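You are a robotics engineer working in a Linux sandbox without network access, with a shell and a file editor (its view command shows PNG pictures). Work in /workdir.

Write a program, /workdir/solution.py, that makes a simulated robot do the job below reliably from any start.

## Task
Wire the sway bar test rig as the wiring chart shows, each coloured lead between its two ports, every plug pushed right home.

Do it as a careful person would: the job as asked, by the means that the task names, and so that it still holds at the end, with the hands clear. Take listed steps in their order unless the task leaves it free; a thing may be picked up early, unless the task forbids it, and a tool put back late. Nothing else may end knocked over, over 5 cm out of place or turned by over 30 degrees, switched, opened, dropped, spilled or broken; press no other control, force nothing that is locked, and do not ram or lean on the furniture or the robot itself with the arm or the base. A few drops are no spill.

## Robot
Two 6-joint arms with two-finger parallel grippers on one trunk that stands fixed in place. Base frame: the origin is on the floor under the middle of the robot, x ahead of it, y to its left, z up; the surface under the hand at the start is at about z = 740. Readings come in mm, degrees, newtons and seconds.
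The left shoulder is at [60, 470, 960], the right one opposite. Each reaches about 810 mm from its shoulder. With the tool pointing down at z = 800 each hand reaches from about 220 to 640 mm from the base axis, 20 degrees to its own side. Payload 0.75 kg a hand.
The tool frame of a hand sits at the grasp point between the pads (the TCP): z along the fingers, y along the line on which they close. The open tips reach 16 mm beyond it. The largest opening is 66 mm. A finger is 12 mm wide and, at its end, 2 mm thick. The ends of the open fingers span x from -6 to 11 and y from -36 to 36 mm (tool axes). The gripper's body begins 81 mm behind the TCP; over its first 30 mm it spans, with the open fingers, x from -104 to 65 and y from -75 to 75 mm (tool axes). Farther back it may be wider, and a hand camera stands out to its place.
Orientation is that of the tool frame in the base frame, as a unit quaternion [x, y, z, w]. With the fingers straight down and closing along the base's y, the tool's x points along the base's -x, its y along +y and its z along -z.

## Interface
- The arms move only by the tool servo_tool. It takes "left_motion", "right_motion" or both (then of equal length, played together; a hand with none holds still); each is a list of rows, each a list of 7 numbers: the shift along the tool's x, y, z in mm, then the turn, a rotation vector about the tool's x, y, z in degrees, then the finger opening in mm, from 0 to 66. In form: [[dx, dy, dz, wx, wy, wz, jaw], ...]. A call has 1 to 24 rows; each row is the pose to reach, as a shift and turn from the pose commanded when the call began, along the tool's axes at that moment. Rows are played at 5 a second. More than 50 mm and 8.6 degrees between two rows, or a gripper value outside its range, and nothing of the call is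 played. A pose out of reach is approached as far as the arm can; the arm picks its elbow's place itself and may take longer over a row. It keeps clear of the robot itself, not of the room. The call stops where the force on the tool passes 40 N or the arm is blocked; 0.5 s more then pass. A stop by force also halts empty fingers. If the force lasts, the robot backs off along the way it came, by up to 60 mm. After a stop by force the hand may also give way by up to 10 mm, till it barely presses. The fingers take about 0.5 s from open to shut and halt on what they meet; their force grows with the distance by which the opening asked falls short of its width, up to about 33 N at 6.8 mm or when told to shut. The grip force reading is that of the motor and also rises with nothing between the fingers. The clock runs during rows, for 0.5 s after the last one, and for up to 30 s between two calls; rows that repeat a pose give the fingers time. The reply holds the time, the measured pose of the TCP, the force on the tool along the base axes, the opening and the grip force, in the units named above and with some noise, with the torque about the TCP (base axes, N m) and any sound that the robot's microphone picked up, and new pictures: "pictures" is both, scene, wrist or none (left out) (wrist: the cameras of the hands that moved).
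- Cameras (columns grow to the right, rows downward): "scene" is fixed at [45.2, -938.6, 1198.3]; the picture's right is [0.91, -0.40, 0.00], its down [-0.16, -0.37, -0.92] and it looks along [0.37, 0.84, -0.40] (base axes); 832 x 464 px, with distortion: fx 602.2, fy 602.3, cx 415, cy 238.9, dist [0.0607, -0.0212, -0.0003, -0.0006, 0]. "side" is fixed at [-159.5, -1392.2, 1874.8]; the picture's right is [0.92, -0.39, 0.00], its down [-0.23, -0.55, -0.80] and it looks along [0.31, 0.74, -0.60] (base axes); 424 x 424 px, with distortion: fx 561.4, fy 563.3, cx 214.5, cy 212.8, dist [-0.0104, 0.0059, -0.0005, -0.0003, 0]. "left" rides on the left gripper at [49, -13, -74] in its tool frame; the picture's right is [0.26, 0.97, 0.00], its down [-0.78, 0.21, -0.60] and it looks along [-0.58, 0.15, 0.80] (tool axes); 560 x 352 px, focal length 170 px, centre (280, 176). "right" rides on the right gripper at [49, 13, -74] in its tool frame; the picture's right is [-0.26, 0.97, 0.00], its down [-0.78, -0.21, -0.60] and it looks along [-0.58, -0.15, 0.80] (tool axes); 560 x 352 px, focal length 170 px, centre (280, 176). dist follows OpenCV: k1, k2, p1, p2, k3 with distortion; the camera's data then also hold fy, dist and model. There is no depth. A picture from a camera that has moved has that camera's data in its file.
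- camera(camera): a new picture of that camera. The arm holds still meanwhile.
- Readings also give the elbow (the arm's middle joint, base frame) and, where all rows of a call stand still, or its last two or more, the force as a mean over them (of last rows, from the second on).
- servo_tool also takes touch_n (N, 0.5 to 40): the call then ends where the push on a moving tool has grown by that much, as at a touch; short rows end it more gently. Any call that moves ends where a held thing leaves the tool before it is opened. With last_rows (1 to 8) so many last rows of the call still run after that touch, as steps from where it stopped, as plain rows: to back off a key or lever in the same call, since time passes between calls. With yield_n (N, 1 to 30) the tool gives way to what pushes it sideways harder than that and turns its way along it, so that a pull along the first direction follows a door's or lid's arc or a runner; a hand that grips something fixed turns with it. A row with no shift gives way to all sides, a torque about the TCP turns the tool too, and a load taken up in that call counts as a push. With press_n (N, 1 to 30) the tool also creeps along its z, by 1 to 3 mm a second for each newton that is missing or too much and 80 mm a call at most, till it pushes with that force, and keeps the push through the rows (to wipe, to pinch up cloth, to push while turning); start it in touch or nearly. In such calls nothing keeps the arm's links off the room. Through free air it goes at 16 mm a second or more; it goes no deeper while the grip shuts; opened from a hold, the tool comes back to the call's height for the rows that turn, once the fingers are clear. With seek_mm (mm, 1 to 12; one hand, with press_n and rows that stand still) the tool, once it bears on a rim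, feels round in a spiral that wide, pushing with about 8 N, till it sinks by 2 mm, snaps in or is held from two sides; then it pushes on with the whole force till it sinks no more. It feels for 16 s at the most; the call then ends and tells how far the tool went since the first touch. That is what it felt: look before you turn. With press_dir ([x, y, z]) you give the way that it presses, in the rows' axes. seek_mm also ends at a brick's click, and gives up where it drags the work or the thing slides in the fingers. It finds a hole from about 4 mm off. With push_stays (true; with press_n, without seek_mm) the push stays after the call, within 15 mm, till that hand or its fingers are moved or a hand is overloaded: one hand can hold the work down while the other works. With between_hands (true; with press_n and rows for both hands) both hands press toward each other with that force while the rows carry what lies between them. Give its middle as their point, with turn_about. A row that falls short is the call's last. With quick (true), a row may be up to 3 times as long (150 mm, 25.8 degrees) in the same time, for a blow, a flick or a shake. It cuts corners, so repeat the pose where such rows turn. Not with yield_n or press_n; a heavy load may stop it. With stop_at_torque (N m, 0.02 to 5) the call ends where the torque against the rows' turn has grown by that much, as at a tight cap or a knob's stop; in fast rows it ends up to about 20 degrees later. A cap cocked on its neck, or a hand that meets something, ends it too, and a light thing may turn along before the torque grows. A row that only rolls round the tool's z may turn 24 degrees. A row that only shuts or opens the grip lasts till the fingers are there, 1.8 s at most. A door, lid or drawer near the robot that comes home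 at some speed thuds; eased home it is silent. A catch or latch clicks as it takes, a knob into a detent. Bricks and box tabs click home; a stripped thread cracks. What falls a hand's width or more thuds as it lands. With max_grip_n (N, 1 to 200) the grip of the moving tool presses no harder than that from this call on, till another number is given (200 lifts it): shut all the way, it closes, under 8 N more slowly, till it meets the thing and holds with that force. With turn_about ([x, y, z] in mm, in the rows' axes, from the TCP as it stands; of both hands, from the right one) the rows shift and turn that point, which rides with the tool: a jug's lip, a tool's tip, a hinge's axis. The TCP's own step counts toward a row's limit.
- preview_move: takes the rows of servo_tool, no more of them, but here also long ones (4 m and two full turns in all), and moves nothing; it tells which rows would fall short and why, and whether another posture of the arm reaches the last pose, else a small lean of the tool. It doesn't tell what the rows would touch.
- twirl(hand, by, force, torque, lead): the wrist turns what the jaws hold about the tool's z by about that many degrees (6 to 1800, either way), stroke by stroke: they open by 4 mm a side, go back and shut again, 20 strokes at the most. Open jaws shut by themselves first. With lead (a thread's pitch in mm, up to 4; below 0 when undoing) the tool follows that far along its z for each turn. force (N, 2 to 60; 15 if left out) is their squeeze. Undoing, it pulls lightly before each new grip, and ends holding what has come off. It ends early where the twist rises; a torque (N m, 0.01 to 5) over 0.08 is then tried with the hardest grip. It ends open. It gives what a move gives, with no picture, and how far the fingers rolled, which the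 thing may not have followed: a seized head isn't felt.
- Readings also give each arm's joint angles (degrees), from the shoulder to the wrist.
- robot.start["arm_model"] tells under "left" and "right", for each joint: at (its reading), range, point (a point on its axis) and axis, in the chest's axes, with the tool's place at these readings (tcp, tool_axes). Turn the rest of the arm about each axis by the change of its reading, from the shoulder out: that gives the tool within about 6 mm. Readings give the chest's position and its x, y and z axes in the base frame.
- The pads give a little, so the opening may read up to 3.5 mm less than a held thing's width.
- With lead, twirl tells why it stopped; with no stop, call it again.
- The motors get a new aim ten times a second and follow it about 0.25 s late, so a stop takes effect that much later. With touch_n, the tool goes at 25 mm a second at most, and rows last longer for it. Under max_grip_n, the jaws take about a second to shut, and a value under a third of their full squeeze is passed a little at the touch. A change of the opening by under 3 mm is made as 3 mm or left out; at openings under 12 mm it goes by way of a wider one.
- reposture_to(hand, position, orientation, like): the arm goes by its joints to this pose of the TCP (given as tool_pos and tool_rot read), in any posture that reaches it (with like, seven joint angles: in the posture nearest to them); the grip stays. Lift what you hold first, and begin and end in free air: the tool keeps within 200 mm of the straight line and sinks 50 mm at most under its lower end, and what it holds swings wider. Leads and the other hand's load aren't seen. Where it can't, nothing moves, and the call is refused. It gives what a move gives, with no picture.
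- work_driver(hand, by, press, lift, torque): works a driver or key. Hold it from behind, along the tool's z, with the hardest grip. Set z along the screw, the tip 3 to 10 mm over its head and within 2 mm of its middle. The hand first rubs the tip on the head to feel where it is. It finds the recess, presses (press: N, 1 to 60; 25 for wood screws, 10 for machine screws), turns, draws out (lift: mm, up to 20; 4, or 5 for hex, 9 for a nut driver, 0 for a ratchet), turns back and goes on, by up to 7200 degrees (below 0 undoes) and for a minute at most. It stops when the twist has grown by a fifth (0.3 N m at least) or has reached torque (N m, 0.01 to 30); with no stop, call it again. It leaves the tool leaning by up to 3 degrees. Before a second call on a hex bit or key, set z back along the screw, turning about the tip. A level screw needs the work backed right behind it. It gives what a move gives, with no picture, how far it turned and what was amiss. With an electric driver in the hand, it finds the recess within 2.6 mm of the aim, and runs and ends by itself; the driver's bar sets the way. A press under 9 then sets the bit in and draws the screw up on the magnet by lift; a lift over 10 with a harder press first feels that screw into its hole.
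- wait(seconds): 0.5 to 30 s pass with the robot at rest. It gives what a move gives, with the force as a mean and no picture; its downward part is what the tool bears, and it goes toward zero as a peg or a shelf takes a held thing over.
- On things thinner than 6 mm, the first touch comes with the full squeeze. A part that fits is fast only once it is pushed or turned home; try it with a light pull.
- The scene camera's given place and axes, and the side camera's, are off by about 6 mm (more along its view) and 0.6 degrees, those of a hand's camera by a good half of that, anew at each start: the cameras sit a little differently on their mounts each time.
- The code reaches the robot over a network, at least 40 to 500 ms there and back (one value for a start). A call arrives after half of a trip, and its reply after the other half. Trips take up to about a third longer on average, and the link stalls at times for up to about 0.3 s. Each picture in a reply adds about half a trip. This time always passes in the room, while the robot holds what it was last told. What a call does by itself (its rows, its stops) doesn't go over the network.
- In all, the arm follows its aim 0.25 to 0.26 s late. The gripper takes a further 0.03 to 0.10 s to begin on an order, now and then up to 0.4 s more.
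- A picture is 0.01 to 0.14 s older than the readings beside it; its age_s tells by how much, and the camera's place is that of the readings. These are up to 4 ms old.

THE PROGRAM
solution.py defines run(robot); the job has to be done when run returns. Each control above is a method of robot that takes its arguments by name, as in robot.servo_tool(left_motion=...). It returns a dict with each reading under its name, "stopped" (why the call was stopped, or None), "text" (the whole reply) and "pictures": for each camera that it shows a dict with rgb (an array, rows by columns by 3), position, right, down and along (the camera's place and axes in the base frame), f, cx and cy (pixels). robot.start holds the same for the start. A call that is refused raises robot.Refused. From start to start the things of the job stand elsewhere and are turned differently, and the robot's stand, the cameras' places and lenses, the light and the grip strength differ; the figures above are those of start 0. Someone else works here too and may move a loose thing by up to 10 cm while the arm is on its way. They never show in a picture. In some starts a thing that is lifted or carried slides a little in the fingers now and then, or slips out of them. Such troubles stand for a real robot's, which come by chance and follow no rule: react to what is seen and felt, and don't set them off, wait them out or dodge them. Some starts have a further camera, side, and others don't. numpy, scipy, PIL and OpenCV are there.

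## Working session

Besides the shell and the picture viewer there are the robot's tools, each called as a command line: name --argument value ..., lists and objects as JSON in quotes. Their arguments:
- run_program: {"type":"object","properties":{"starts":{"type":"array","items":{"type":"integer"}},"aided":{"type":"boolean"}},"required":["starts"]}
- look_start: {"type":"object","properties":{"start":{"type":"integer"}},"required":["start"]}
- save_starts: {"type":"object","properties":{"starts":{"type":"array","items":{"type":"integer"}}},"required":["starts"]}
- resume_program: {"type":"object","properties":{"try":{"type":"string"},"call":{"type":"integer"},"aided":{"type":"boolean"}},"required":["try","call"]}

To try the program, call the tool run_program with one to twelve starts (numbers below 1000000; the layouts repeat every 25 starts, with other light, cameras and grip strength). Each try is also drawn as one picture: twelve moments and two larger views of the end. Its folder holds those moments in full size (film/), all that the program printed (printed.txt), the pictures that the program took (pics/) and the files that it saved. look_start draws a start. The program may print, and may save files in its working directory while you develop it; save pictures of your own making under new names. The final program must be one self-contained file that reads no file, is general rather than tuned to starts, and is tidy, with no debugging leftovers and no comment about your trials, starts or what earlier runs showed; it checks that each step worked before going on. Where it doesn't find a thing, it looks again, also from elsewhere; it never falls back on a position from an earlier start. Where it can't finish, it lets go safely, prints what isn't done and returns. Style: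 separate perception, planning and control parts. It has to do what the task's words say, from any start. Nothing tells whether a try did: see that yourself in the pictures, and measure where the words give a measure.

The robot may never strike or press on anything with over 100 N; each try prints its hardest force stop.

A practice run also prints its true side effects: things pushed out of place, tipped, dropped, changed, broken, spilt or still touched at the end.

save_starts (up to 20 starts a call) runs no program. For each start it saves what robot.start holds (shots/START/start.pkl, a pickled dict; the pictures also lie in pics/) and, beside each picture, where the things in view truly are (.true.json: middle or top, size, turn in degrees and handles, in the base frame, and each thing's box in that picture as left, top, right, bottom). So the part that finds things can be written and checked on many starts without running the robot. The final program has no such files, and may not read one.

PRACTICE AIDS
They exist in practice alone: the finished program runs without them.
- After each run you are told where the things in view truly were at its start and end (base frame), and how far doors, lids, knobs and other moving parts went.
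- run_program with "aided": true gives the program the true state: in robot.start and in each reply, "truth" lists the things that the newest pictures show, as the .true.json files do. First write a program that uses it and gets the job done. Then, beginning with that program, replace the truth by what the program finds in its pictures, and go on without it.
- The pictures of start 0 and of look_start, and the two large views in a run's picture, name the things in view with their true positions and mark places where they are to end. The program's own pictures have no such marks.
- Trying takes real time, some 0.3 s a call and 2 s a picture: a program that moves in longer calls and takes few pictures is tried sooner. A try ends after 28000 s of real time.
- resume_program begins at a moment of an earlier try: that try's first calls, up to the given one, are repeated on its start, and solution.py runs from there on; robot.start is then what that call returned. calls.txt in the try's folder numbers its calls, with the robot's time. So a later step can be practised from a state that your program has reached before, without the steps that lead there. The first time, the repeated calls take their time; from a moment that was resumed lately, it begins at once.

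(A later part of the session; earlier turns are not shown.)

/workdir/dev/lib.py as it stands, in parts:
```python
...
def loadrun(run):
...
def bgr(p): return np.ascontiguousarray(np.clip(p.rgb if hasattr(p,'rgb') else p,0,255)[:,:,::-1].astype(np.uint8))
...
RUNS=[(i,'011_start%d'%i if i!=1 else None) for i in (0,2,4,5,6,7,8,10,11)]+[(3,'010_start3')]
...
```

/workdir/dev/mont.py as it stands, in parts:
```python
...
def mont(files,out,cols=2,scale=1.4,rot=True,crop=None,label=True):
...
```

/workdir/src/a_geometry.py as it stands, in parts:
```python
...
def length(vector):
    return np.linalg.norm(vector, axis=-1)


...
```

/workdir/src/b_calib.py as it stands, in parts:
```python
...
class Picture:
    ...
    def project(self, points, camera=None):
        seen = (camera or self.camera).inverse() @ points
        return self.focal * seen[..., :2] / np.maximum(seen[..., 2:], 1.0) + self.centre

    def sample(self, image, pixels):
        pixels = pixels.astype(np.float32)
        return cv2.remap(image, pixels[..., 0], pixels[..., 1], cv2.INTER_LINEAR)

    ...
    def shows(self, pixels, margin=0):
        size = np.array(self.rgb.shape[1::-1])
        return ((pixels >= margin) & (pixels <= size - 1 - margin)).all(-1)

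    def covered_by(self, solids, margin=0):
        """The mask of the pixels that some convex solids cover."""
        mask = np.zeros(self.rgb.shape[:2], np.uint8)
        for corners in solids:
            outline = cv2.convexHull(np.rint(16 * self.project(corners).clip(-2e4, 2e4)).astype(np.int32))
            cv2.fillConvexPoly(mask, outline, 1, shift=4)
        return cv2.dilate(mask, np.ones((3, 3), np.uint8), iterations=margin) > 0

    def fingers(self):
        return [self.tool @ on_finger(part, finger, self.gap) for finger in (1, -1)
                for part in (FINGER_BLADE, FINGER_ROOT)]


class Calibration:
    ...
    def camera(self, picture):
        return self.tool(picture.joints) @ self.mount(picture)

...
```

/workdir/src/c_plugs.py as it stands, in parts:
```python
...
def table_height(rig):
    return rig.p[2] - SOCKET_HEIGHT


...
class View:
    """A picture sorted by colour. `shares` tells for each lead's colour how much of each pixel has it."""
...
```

```bash
cd /workdir; cat src/c_plugs.py src/e_arm.py
```

```text
# ======================================================================================
# Perception: leads and plugs
# ======================================================================================

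COLOURS = ("red", "yellow", "green", "blue", "white", "black")


def rod(start, start_radius, end, end_radius):
    """The corners of a round piece along x."""
    angles = np.radians(np.arange(0, 360, 30))
    return np.array([[x, radius * np.cos(a), radius * np.sin(a)]
                     for x, radius in ((start, start_radius), (end, end_radius)) for a in angles])


# A plug's frame lies half way between the end of its boot and the tip of its pin, with x along the pin.
PLUG_HALF_WIDTH, PIN_TIP, PIN_LENGTH = 7.0, 28.0, 16.0
PLUG_BODY = np.concatenate([box_corners((-16, 12), (-5.5, 5.5), (-5.5, 5.5)),
                            box_corners((-14.5, 10.5), (-7, 7), (-5.5, 5.5)),
                            box_corners((-14.5, 10.5), (-5.5, 5.5), (-7, 7))])
PLUG_BOOT, PLUG_CORD, PLUG_PIN = rod(-28, 2.7, -16, 4.5), rod(-38, 2, -28, 2), rod(12, 2, 27.5, 2)
PLUG_SPACE = box_corners((-34, 28), (-11, 11), (-10, 11))


def ramp(value, none, full):
    return np.clip((value - none) / (full - none), 0, 1)


def table_height(rig):
    return rig.p[2] - SOCKET_HEIGHT


def on_bench(points, rig):
    """Whether places lie on the part of the table where leads can be."""
    x, y, _ = np.moveaxis(rig.inverse() @ points, -1, 0)
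    return (x > -310) & (x < 110) & (abs(y) < 540)


class View:
    """A picture sorted by colour. `shares` tells for each lead's colour how much of each pixel has it."""

    def __init__(self, picture, rig, solids=()):
        self.picture = picture
        height, width = picture.rgb.shape[:2]
        pixels = np.mgrid[:height, :width][::-1].reshape(2, -1).T
        ground = picture.on_plane(pixels, table_height(rig) * Z, Z).reshape(height, width, 3)
        ahead = (ground - picture.camera.p) @ picture.camera.R[:, 2] > 0
        self.hidden = picture.covered_by([*picture.fingers(), rig @ RIG_OUTLINE, *solids], 1)
        self.hidden |= ~(ahead & on_bench(ground, rig))
        self.shares = self._sort(cv2.GaussianBlur(picture.rgb, (0, 0), 0.7), ~self.hidden)
        self.things = np.minimum(sum(self.shares.values()), 1)

    @staticmethod
    def _sort(rgb, shown):
        """Hues are judged against the wood, which cancels the camera's cast and the shadows."""
        hues = rgb[shown] / (rgb[shown][:, 1:2] + 1e-3)
        logs = np.log(rgb / np.median(hues, axis=0) + 4)
        redder, bluer, light = logs[..., 0] - logs[..., 1], logs[..., 2] - logs[..., 1], np.log(rgb.mean(2) + 4)
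        wood = (shown & (np.hypot(redder, bluer) < 0.07)).astype(np.float32) + 1e-6 * shown + 1e-12
        light -= cv2.GaussianBlur(light * wood, (0, 0), 9) / cv2.GaussianBlur(wood, (0, 0), 9)
        shares = {"red": ramp(redder, 0.15, 0.6),
                  "yellow": ramp(-bluer, 0.15, 0.55) * ramp(abs(redder), 0.35, 0.25),
                  "green": ramp(-redder - 0.5 * bluer, 0.22, 0.6) * ramp(-redder, 0.25, 0.35) * ramp(bluer, 0.35, 0.2),
                  "blue": ramp(bluer, 0.3, 0.6) * ramp(-redder, 0.15, 0.25)}
        plain = 1 - cv2.dilate(np.max(list(shares.values()), axis=0), np.ones((5, 5), np.uint8))
        grey = ramp(0.8 * bluer - 0.45 * redder, 0.04, 0.16)
        shares["white"] = plain * grey * ramp(light, -0.3, -0.1)
        shares["black"] = plain * np.maximum(grey * ramp(light, -0.15, -0.35), ramp(light, -0.6, -1.0))
        return {colour: (share * shown).astype(np.float32) for colour, share in shares.items()}

    def from_above(self, image, xs, ys, height):
        """An image of this view, laid on a level grid; 0 outside of it."""
        grid = np.dstack([*np.meshgrid(xs, ys, indexing="ij"), np.full((len(xs), len(ys)), height)])
        return self.picture.sample(np.float32(image), self.picture.project(grid))


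class Outline:
    """Compares a plug's outline, at poses near a given one, with the pixels of its colour in a view."""

    def __init__(self, view, colour, pose, reach=38.0):
        self.picture = view.picture
        region = self.picture.covered_by([pose @ box_corners((-reach, reach), (-reach / 2, reach / 2), (-12, 12))])
        rows, columns = np.nonzero(region)
        self.scale = self.picture.focal / length(pose.p - self.picture.camera.p)
        self.pixels = np.c_[columns, rows].astype(np.float32)
        self.share = view.shares[colour][region]
        self.weight = ~view.hidden[region] * (1 - np.clip(view.things[region] - self.share, 0, 1))

    def distance(self, pose, parts=(PLUG_BODY, PLUG_BOOT, PLUG_CORD)):
        """How many pixels each pixel lies outside the outline."""
        distances = []
        for part in parts:
            corners = cv2.convexHull(self.picture.project(pose @ part).astype(np.float32))[:, 0]
            normals = unit(np.roll(corners, -1, axis=0) - corners)[:, ::-1] * np.float32([1, -1])
            distances.append((normals @ self.pixels.T - (corners * normals).sum(1)[:, None]).max(0))
        return np.min(distances, axis=0)

    def misfit(self, pose):
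        return self.weight * (ramp(self.distance(pose).astype(float), 1.2, -1.2) - self.share)

    def judge(self, pose):
        """The area (mm2) of the body that shows, and the match: about 1 for a true plug, 0 for none."""
        distance = self.distance(pose) / self.scale
        body = self.weight * (self.distance(pose, [PLUG_BODY]) < -0.5)
        boot = self.weight * (self.distance(pose, [PLUG_BOOT, PLUG_CORD]) < -0.5) * (body == 0)
        rim = self.weight * (distance > 1.5) * (distance < 5)
        body_share, boot_share, rim_share = (part @ self.share / (part.sum() + 3) for part in (body, boot, rim))
        return body.sum() / self.scale ** 2, 0.75 * body_share + 0.25 * boot_share - rim_share


def fit_plug(outlines, pose, spread):
    """Refines a plug's pose. `spread` tells how far it may be off: shifts along and turns about its axes."""
    spread = np.array(spread, float)
    free = np.flatnonzero(spread)

    def moved(values):
        change = np.zeros(6)
        change[free] = values - 100
        return pose @ Pose(change[:3], turn(change[3:]))

    def misfit(values):
        return np.concatenate([outline.misfit(moved(values)) for outline in outlines] + [(values - 100) / spread[free]])

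    return moved(least_squares(misfit, np.full(len(free), 100.0), diff_step=1e-3, max_nfev=12, xtol=1e-4).x)


@dataclass
class Plug:
    colour: str
    pose: Pose
    match: float = 1.0
    area: float = 0.0

    @property
    def trust(self):
        return self.match * min(self.area / 350, 1) ** 0.5


def find_plugs(view, colour, rig):
    """The plugs of one colour that lie on the table in a view."""
    camera, height = view.picture.camera.p, table_height(rig) + PLUG_HALF_WIDTH
    reach = 1.6 * (camera[2] - height)
    xs, ys = (np.arange(middle - reach, middle + reach) for middle in camera[:2])
    disc = cv2.getStructuringElement(cv2.MORPH_ELLIPSE, (11, 11)).astype(np.float32)
    thick = cv2.filter2D(view.from_above(view.shares[colour], xs, ys, height), -1, disc / disc.sum())
    middles = cv2.GaussianBlur(thick, (0, 0), 4) * (thick > 0.6)
    found = []
    for i, j in np.argwhere((middles == ndimage.maximum_filter(middles, 13)) & (middles > 0)):
        middle = np.array([xs[i], ys[j], height])
        if length(middle - camera) > 2 * (camera[2] - height):
            continue
        guesses = [lying(middle, heading) @ Pose(2 * X) for heading in range(0, 360, 15)]
        around = Outline(view, colour, guesses[0], reach=60)
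        guess = min(guesses, key=lambda pose: length(around.misfit(pose)))
        for start in (guess, guess @ Pose(-4 * X, turn(180 * Z))):
            pose = fit_plug([Outline(view, colour, start)], start, (10, 10, 0, 0, 0, 30))
            area, match = Outline(view, colour, pose).judge(pose)
            if match > 0.5 and area > 120:
                found.append(Plug(colour, pose, match, area))
    return distinct(found)


def distinct(plugs):
    """The plugs, best first, without those that lie where a better one does."""
    kept = []
    for plug in sorted(plugs, key=lambda plug: -plug.trust):
        if all(length(plug.pose.p - other.pose.p) > 13 for other in kept):
            kept.append(plug)
    return kept


# ======================================================================================
# Control
# ======================================================================================

OPEN = 66.0
JOINT_STIFFNESS = np.array([1.45, 5.5, 4.1, 1.27, 2.4, 0.25])  # N m for each degree
LEAST_JOINT_STEP = np.array([0.02, 0.02, 0.02, 0.15, 0.05, 0.15])


class Setback(Exception):
    """A step did not work out; the job looks again and goes on from what it finds."""


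class Arm:
    """Moves one tool to true poses, in spite of its soft joints and their friction."""

    def __init__(self, robot, side):
        start = robot.start
        self.robot, self.side, self.sign = robot, side, SIDES[side]
        chest = Pose(start["chest position"], np.transpose(start["chest axes"]))
        self.kinematics = Kinematics(start["arm_model"][side], chest)
        self.calibration = Calibration(self.kinematics)
        # How far each joint's command has to lead it, going down (first row) and going up.
        self.lead = np.array([[-0.15, -1.1, -0.45, -0.2, -0.3, -0.2], [0.15, 0.35, 0.45, 0.2, 0.1, 0.2]])
        self._read(start)
        self.command, self.jaw = self.reading, OPEN

    def _read(self, reply):
        side = self.side
        self.reading = Pose(reply[side + "_tool_pos"], Rotation.from_quat(reply[side + "_tool_rot"]).as_matrix())
        self.joints = self.kinematics.inverse(self.reading, np.array(reply[side + "_joint angles"])[REAL_JOINTS])
        self.pictures = reply.get("pictures")
        self.gap = reply[side + "_finger_gap"]
        self.force = np.array(reply[side + "_ft_force"])

    @property
    def tool(self):
        return self.calibration.tool(self.joints)

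    def _play(self, commands, stride=40.0, hold=0, **options):
        """Leads the commanded pose through the given ones. Tells whether it got through unstopped."""
        path = [self.command]
        for goal in commands:
            last = path[-1]
            count = int(max(length(goal.p - last.p) / stride, length(turn_vector(last.R.T @ goal.R)) / 7)) + 1
            path += [last.toward(goal, (i + 1) / count) for i in range(count)]
        path = path[1:] + path[-1:] * hold
        self.snapped = False
        for first in range(0, len(path), 24):
            part = path[first:first + 24]
            rows = [[*local.p, *turn_vector(local.R), self.jaw] for local in map(self.command.inverse().__matmul__, part)]
            reply = self.robot.servo_tool(**{self.side + "_motion": np.array(rows).tolist()}, **options)
            self._read(reply)
            self.snapped |= "snap" in reply["text"]
            self.command = self.reading if reply["stopped"] else part[-1]
            if reply["stopped"]:
                return False
        return True

    def _aim(self, goal, start):
        """The joint command that makes the joints go from `start` to `goal` and stay there."""
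        return goal + self.lead[(goal > start).astype(int), range(6)]

    def travel(self, *poses, stride=40.0):
        """Goes through some poses in free air."""
        commands, joints = [], self.joints
        for pose in poses:
            joints, start = self.calibration.joints(pose, joints), joints
            commands.append(self.kinematics.forward(self._aim(joints, start)))
        if not self._play(commands, stride, hold=1):
            raise Setback("the arm was stopped on its way")

    def step(self, pose, learn=True):
        """Makes a short, exact move, and learns from it how much lead the joints need here."""
        goal = self.calibration.joints(pose, self.joints)
        moving = abs(goal - self.joints) > LEAST_JOINT_STEP
        which = (goal > self.joints).astype(int), np.arange(6)
        command = np.where(moving, self._aim(goal, self.joints), self.kinematics.inverse(self.command, self.joints))
        if not self._play([self.kinematics.forward(command)], stride=15):
            raise Setback("the arm met something")
        if learn:
            self.lead[which] += 0.7 * moving * np.clip(command - self.joints - self.lead[which], -0.6, 0.6)

    def set_jaw(self, opening):
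        self.jaw = opening
        self._play([self.command], hold=2)

    def look(self):
        self._play([self.command], pictures="wrist")
        return self.calibration.place(Picture(self.pictures[self.side], self.reading, self.joints, self.gap))
```

```bash
cd /workdir; cat src/x_collect.py src/dbg.py dev/lib.py dev/t3.py dev/mont.py
```

```text
def calibrate(arms):
    rig = lying((550, -80, 775), 0)
    pictures = {side: [] for side in SIDES}
    for side, arm in arms.items():
        s = arm.sign
        arm.travel(hand_pose((330, 380 * s, 980)))
    def fit(tolerance, edges):
        nonlocal rig
        sightings = []
        for side in SIDES:
            for picture in pictures[side]:
                rings = find_rings(arms[side].calibration.place(picture), rig)
                named = name_rings_by_place(picture, rings, rig, tolerance) if tolerance else name_rings_by_pattern(picture, rings, rig)
                print(len(named), end=' ')
                if named: sightings.append((side, picture, named))
        fitted, rig = adjust({side: arm.calibration for side, arm in arms.items()}, rig, sightings, edges)
        print(); print(rig.p, rig.heading)
        for side in SIDES: arms[side].calibration = fitted[side]; print(fitted[side].values.round(2).tolist())
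    for side, arm in arms.items():
        s = arm.sign
        for x, y, z, heading, tilt in ((370, 240, 900, -15, 30), (380, 140, 880, -5, 35), (360, 50, 870, 0, 28)):
            arm.travel(hand_pose((x, y * s, z), heading * s, tilt)); pictures[side].append(arm.look())
        arm.travel(hand_pose((330, 380 * s, 980)))
    fit(0, {})
    for side, arm in arms.items():
        s = arm.sign; outer = (rig @ SOCKETS[0 if s > 0 else 11])[1]
        for share, back, z, heading, tilt, roll in ((1.0, 70, 810, -15, 45, 0), (1.0, 70, 805, 15, 20, 0), (0.8, 65, 860, 0, 45, 20), (0.4, 65, 830, 15, 20, 0), (0.2, 70, 830, -30, 5, 0), (0.1, 80, 820, 0, 25, -20), (0.0, 65, 860, -15, 45, 0)):
            arm.travel(hand_pose((rig.p[0] - back, 30 * s + share * (outer - 30 * s), z), heading * s, tilt, roll * s)); pictures[side].append(arm.look())
        arm.travel(hand_pose((350, 30 * s, 900)), hand_pose((330, 380 * s, 980)))
    edges = {side: (pictures[side][0], find_finger_edges(pictures[side])) for side in SIDES}
    fit(12, edges)
    return rig

def run(robot):
    arms = {side: Arm(robot, side) for side in SIDES}
    rig = calibrate(arms)
    _pickle.dump((rig.p, rig.heading, {s: a.calibration.values for s, a in arms.items()}), open('cal.pkl', 'wb'))
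    for side, ys in (('left', (170,)), ('right', (-380, -120))):
        arm = arms[side]
        for y in ys:
            for x in (380, 475):
                arm.travel(hand_pose((x, y, 860), 0, 0)); arm.look()
        if side == 'right':
            for x, y, z, tilt in ((540, -130, 1030, 65), (570, -110, 1010, 72), (470, -130, 930, 35)):
                arm.travel(hand_pose((x, y, z), 0, tilt)); arm.look()
        arm.travel(hand_pose((330, 380 * arm.sign, 980)))


# ---- dev only
import pickle as _pickle, time as _time
np.set_printoptions(suppress=True, precision=1, linewidth=200)
class _Spy:
    def __init__(s, robot): s.r = robot; s.start = robot.start; s.Refused = robot.Refused; s.log = [('start', {}, s.strip(robot.start))]
    def strip(s, rep): return dict(rep, pictures={k: {a: b for a, b in v.items() if a != 'rgb'} for k, v in (rep.get('pictures') or {}).items()})
    def __getattr__(s, name):
        def f(**kw):
            rep = getattr(s.r, name)(**kw); s.log.append((name, kw, s.strip(rep))); return rep
        return f
_run = run
def run(robot):
    spy = _Spy(robot); globals()['SPY'] = spy; t = _time.time()
    try: _run(spy)
    finally:
        _pickle.dump(spy.log, open('log.pkl', 'wb')); print('calls', len(spy.log), 'clock', spy.log[-1][2].get('clock'), 'real', round(_time.time() - t))
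import pickle,glob,json,time,sys,os
exec(''.join(open(f).read() for f in sorted(glob.glob('/workdir/src/[a-f]_*.py'))),globals())
from mont import mont
np.set_printoptions(suppress=True,precision=2,linewidth=200)
def loadrun(run):
    d=sorted(glob.glob(f'/workdir/runs/{run}*'))[0]; log=pickle.load(open(d+'/log.pkl','rb')); st=log[0][2]
    files=[f for f in sorted(glob.glob(d+'/pics/*.png')) if '/000_' not in f]
    kin={s:Kinematics(st['arm_model'][s],Pose(st['chest position'])) for s in SIDES}
    p,h,v=pickle.load(open(d+'/cal.pkl','rb'))[:3]; cal={s:Calibration(kin[s],v[s]) for s in SIDES}; P=[]
    for i,(name,kw,r) in enumerate(log[1:]):
        if 'left_tool_pos' in r: last=r
        for s,data in r['pictures'].items():
            r=last
            f=files.pop(0); assert s in f
            tool=Pose(r[s+'_tool_pos'],Rotation.from_quat(r[s+'_tool_rot']).as_matrix())
            q=kin[s].inverse(tool,np.array(r[s+'_joint angles'])[REAL_JOINTS])
            pic=cal[s].place(Picture(dict(data,rgb=cv2.imread(f)[:,:,::-1]),tool,q,r[s+'_finger_gap'])); pic.side=s; pic.file=f; pic.call=i+1; P.append(pic)
    return P,lying(p,h),cal,log
def bgr(p): return np.ascontiguousarray(np.clip(p.rgb if hasattr(p,'rgb') else p,0,255)[:,:,::-1].astype(np.uint8))
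def truth(i):
    T={}
    for f in glob.glob(f'/workdir/shots/{i}/pics/*.true.json'):
        for t in json.load(open(f))['things']:
            if t['name'].endswith('plug'):
                h=(t['yaw']+90+180)%360-180; T[tuple(t['centre'])]=(t['name'].split()[0],lying(t['centre'],h),t['tilt'])
    return list(T.values())
RUNS=[(i,'011_start%d'%i if i!=1 else None) for i in (0,2,4,5,6,7,8,10,11)]+[(3,'010_start3')]
COL=dict(red=(0,0,255),yellow=(0,255,255),green=(0,200,0),blue=(255,0,0),white=(255,255,255),black=(0,0,0))
def seg(v):
    im=np.full(v.hidden.shape+(3,),(90,120,150),np.float32); im[v.hidden]=(150,100,150)
    for c,s in v.shares.items(): im=im*(1-s[...,None])+s[...,None]*COL[c]
    return im.astype(np.uint8)
def draw(im,p,pose,k=1,col=(255,0,255),parts=None):
    for part in parts or (PLUG_BODY,PLUG_BOOT,PLUG_PIN): cv2.polylines(im,[cv2.convexHull((((p.project(pose@part)+.5)*k-.5)*16).astype(np.int32))],True,col,1,cv2.LINE_AA,4)
from lib import *
E=[]; ims=[]
for i,run in RUNS:
    P,rig,cal,log=loadrun(run); T=truth(i); t=time.time(); F=[]
    for p in P[-9:-3]:
        v=View(p,rig); f=[q for c in COLOURS for q in find_plugs(v,c,rig)]; F+=f
        if str(i) in sys.argv[1:] and p in (P[-8],P[-4],P[-6]):
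            im=bgr(p); [draw(im,p,q.pose) for q in f]; ims+=[im,seg(v)]
    F=distinct(F); out=[]
    for c in COLOURS:
        f=[q for q in F if q.colour==c]; out.append(c+' '+' '.join('%.2f'%q.trust for q in f))
        for q in f[:2]:
            m=[(length(q.pose.p-pose.p),pose) for k,pose,_ in T if k==c]
            if m:
                d,pose=min(m,key=lambda x:x[0]); e=np.r_[(pose.inverse()@q.pose).p[:2],(q.pose.heading-pose.heading+180)%360-180]; E.append(e)
                if abs(e[:2]).max()>4 or abs(e[2])>6: out.append('BAD%s'%e.round())
    print(i,'%.0fs'%(time.time()-t),'|'.join(out))
print(np.median(E,0),np.std(E,0))
if ims: mont(ims,'/workdir/pics/a.png',2,1.4)
import cv2, numpy as np, sys, os
def mont(files,out,cols=2,scale=1.4,rot=True,crop=None,label=True):
    ims=[]
    for f in files:
        im=cv2.imread(f) if isinstance(f,str) else f
        if crop: im=im[crop[1]:crop[3],crop[0]:crop[2]]
        if rot: im=im[::-1,::-1]
        im=cv2.resize(im,None,fx=scale,fy=scale,interpolation=cv2.INTER_CUBIC)
        if label and isinstance(f,str): cv2.putText(im,os.path.basename(f)[:-4],(4,14),0,0.5,(255,0,255),1)
        ims.append(im)
    h=max(i.shape[0] for i in ims); w=max(i.shape[1] for i in ims)
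    ims=[cv2.copyMakeBorder(i,0,h-i.shape[0],0,w-i.shape[1],0) for i in ims]
    while len(ims)%cols: ims.append(np.zeros_like(ims[0]))
    cv2.imwrite(out,np.vstack([np.hstack(ims[j:j+cols]) for j in range(0,len(ims),cols)]))
```

```bash
cd /workdir; cat dev/ctl2.py; ls runs; ls runs/011_start4 runs/011_start4/pics; cat dev/ctl1.py | head -80
```

```text
KJ=np.array([1.45,5.5,4.1,1.27,2.4,0.25])
class Arm2(Arm):
    def __init__(s,*a,**k):
        super().__init__(*a,**k)
        s.bias=np.array([[-.15,-1.1,-.45,-.2,-.3,-.2],[.15,.35,.45,.2,.1,.2]])
    def take(s,rep):
        super().take(rep); s.q=s.ik(s.p,s.R)
        if rep.get('stopped') : s.cp=s.p.copy(); s.cR=s.R.copy()
    def step(s,p,R,force=None,learn=True,**kw):
        qt=s.ik(np.array(p,float),R)-s.cal[:6]; q0=s.q.copy(); d=qt-q0; qc=s.ik(s.cp,s.cR)
        eps=np.array([.02,.02,.02,.15,.05,.15]); up=(d>0).astype(int); j=np.arange(6)
        cmd=np.where(abs(d)>eps,qt+s.bias[up,j],qc)
        rep=s.raw(*s.fk(cmd)[:2],**kw)
        if learn and not rep['stopped']:
            m=abs(d)>eps
            s.bias[up[m],j[m]]+=0.7*((cmd-s.q)[m]-s.bias[up[m],j[m]])
        return rep
    def load(s,F,pt):
        p,R,tw=s.fk(s.q); return np.array([np.cross(a,pt-c)@F/1000 for a,c in tw])/KJ
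002_start0
003_start0
003_start1
003_start2
004_start1
005_start1
006_start1
007_start1
008_start1
009_start1
010_start3
011_start0
011_start10
011_start11
011_start2
011_start4
011_start5
011_start6
011_start7
011_start8
011_start9
runs/011_start4:
cal.pkl
calls.txt
film
film.png
log.pkl
pics
printed.txt
solution.py

runs/011_start4/pics:
000_left.json
000_left.png
000_right.json
000_right.png
000_scene.json
000_scene.png
000_side.json
000_side.png
005_left.json
005_left.png
007_left.json
007_left.png
010_left.json
010_left.png
014_right.json
014_right.png
016_right.json
016_right.png
019_right.json
019_right.png
023_left.json
023_left.png
025_left.json
025_left.png
028_left.json
028_left.png
030_left.json
030_left.png
033_left.json
033_left.png
035_left.json
035_left.png
038_left.json
038_left.png
042_right.json
042_right.png
045_right.json
045_right.png
047_right.json
047_right.png
050_right.json
050_right.png
052_right.json
052_right.png
055_right.json
055_right.png
057_right.json
057_right.png
061_left.json
061_left.png
064_left.json
064_left.png
068_right.json
068_right.png
070_right.json
070_right.png
073_right.json
073_right.png
075_right.json
075_right.png
078_right.json
078_right.png
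080_right.json
080_right.png
083_right.json
083_right.png
import numpy as np, pickle, time
from scipy.spatial.transform import Rotation as Rot
np.set_printoptions(suppress=True,precision=1,linewidth=200)
R0=np.diag([-1.,1,-1]); J=(0,1,3,4,5,6)
OFF=300-np.array([0,45,125,170,215,260,340,385,430,475,555,600.])
def ori(yaw,tilt,roll=0): return Rot.from_euler('ZXY',[yaw,roll,-tilt],degrees=True).as_matrix()@R0
def rv(w): return Rot.from_rotvec(w,degrees=True).as_matrix()
def lg(R): return Rot.from_matrix(R).as_rotvec(degrees=True)
LOG=[]
class Arm:
    def __init__(s,robot,side,model=None):
        s.r=robot; s.side=side; s.m=model or robot.start['arm_model'][side]; s.cal=np.array(CAL[side]); s.take(robot.start); s.cp=s.p.copy(); s.cR=s.R.copy(); s.jaw=66
    def fk(s,q):
        R=np.eye(3); t=np.array([0,0,960.]); tw=[]
        for k,a in zip(J,q):
            ax=R@s.m['axis'][k]; pt=R@s.m['point'][k]+t; tw.append((ax,pt))
            D=rv(ax*(a-s.m['at'][k])); R=D@R; t=D@(t-pt)+pt
        return R@s.m['tcp']+t,R@np.array(s.m['tool_axes']).T,tw
    def ik(s,p,R):
        q=s.q.copy()
        for i in range(40):
            p1,R1,tw=s.fk(q); e=np.r_[p-p1,3*lg(R@R1.T)]
            A=np.array([np.r_[np.cross(a,p1-pt)*np.pi/180,3*a] for a,pt in tw]).T
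            d=np.linalg.solve(A.T@A+.01*np.eye(6),A.T@e); q+=d*min(1,15/abs(d).max())
            if abs(e).max()<.01: break
        return q
    def take(s,rep):
        s.rep=rep; s.p=np.array(rep[s.side+'_tool_pos']); s.R=Rot.from_quat(rep[s.side+'_tool_rot']).as_matrix()
        s.F=np.array(rep[s.side+'_ft_force']); s.q=np.array(rep[s.side+'_joint angles'])[list(J)]
        p0,Ra,_=s.fk(s.q); p1,Rb,_=s.fk(s.q+s.cal[:6]); E=Rb@Ra.T
        s.tp=p1+E@(s.p-p0); s.tR=E@s.R
    def toread(s,p,R): return s.fk(s.ik(np.array(p,float),R)-s.cal[:6])[:2]
    def call(s,rows,tag='',**kw):
        rep=s.r.servo_tool(**{s.side+'_motion':[[float(v) for v in r] for r in rows]},**kw); s.take(rep)
        LOG.append(dict(tag=tag,side=s.side,cp=s.cp,cR=s.cR,rep=rep,tp=s.tp,tR=s.tR))
        print(len(LOG),tag,'t',rep['clock'],'true',s.tp,Rot.from_matrix(s.tR@R0).as_euler('ZXY',degrees=True),'lag',s.p-s.cp,lg(s.R@s.cR.T),'F',s.F,'gap',rep[s.side+'_finger_gap'],rep[s.side+'_grasp_force'],rep['stopped'] or '',*[l for l in rep['text'].split('\n') if not l.startswith(('left','right','chest','clock'))])
        return rep
    def raw(s,p,R,jaw=None,step=40,astep=7,hold=0,**kw):
        s.jaw=s.jaw if jaw is None else jaw
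        d=s.cR.T@(np.array(p,float)-s.cp); w=lg(s.cR.T@R)
        n=int(max(1,np.ceil(np.linalg.norm(d)/step),np.ceil(np.linalg.norm(w)/astep)))
        rows=[[*(d*k/n),*(w*k/n),s.jaw] for k in range(1,n+1)]
        s.cp=np.array(p,float); s.cR=R
        return s.call(rows+rows[-1:]*hold,**kw)
    def go(s,p,R,**kw): return s.raw(*s.toread(p,R),**kw)
    def fine(s,p,R,tol=.8,n=5,**kw):
        for i in range(n):
            e=np.array(p)-s.tp; w=lg(R@s.tR.T)
            if np.linalg.norm(e)<tol: break
            s.raw(s.cp+e,rv(w)@s.cR,tag='fine',**kw)
    def pic(s,tag=''):
        rep=s.r.camera(camera=s.side); LOG.append(dict(tag=tag,side=s.side,rep=rep,tp=s.tp,tR=s.tR)); print(len(LOG),'pic',tag)
def sockets(rig):
    c,s=np.cos(np.radians(rig[2])),np.sin(np.radians(rig[2]))
    return np.c_[rig[0]-s*OFF,rig[1]+c*OFF,np.full(12,rig[3])]
def save(): pickle.dump(LOG,open('log.pkl','wb'))
CAL=dict(left=[1.54, 0.37, -0.12, -3.07, -0.99, 5.38, 0.05, 0.15, 0.08, -1.32, 0.82, 3.78],right=[-0.06, 0.19, 0.25, -0.86, 0.52, -2.22, -0.23, -0.43, 0.1, 0.52, 0.63, -1.33]);RIG=[537.8, -102.02, -0.36, 772.0]
```

View /workdir/start0/pics/000_scene.png

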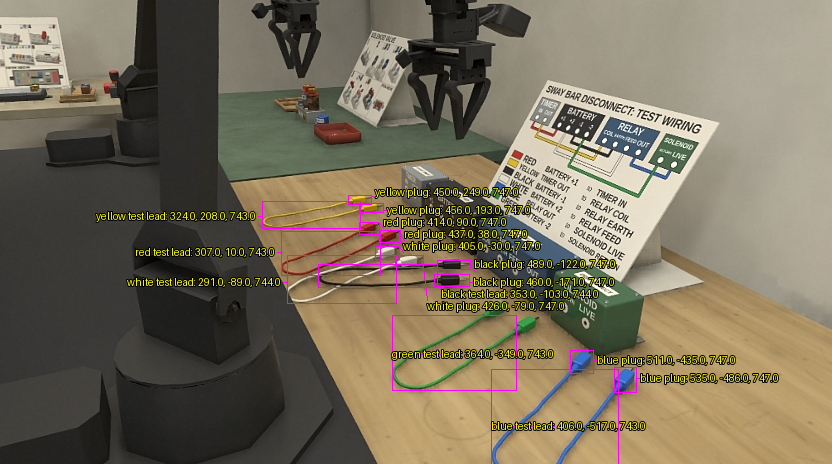

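```bash
cd /workdir/dev; cat > ov1.py <<'EOF'
from lib import *
ims=[]
for i,run in RUNS:
    P,rig,cal,log=loadrun(run)
    xs=np.arange(620,200,-1.0); ys=np.arange(380,-620,-1.0)
    acc=np.zeros((len(xs),len(ys),3)); w=np.zeros((len(xs),len(ys)))+1e-9
    for p in P[-9:-3]:
        v=View(p,rig); grid=np.dstack([*np.meshgrid(xs,ys,indexing='ij'),np.full((len(xs),len(ys)),table_height(rig)+4)])
        px=p.project(grid); m=p.sample(np.float32(~p.covered_by(p.fingers(),3)),px)*p.shows(px,3)
        ww=m/length(grid-p.camera.p)**14*1e30
        acc+=p.sample(p.rgb,px)*ww[...,None]; w+=ww
    im=bgr(acc/w[...,None]); cv2.putText(im,str(i),(5,25),0,1,(255,0,255),2); ims.append(im)
mont(ims,'/workdir/pics/a.png',2,0.95,rot=False)
EOF
python3 ov1.py
```

```text
(no output)
```

View /workdir/pics/a.png

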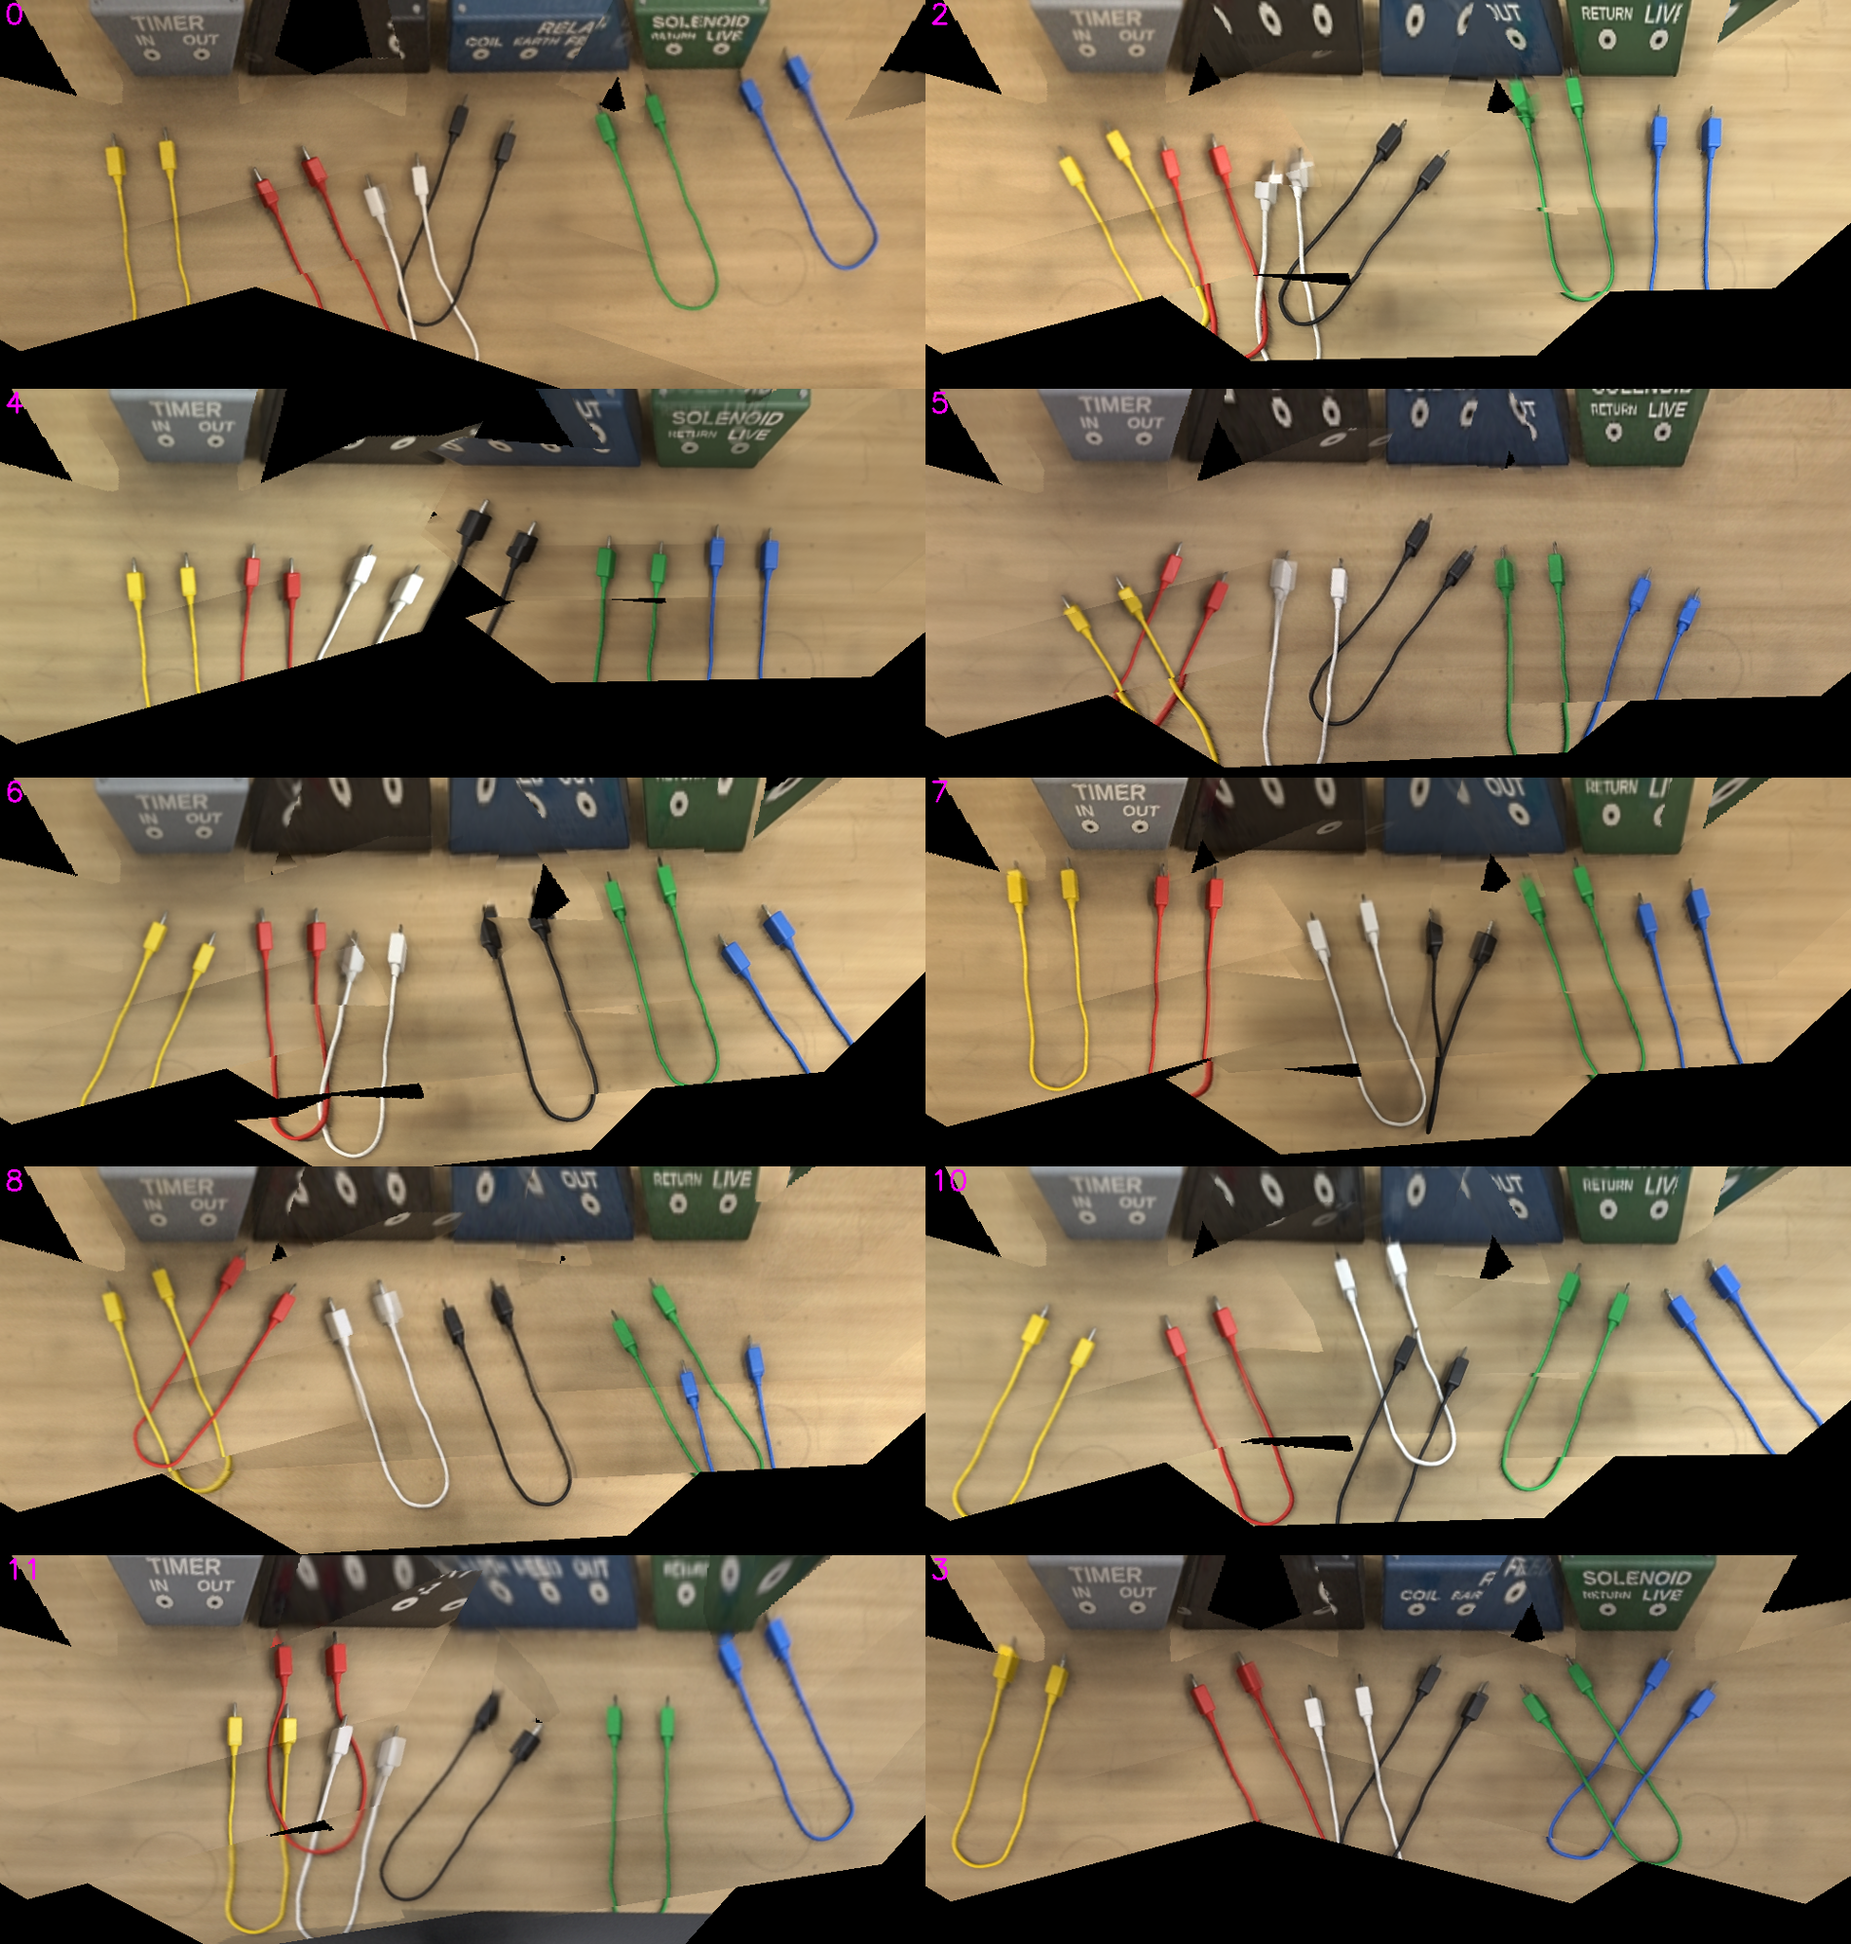

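```bash
cd /workdir/dev; cat > ch0.py <<'EOF'
from lib import *
ims=[]
for i,run in RUNS[:8:3]+RUNS[-2:-1]:
    P,rig,cal,log=loadrun(run)
    ims+=[bgr(p) for p in P[-3:]]
mont(ims,'/workdir/pics/a.png',3,1.15)
EOF
python3 ch0.py
```

```text
(no output)
```

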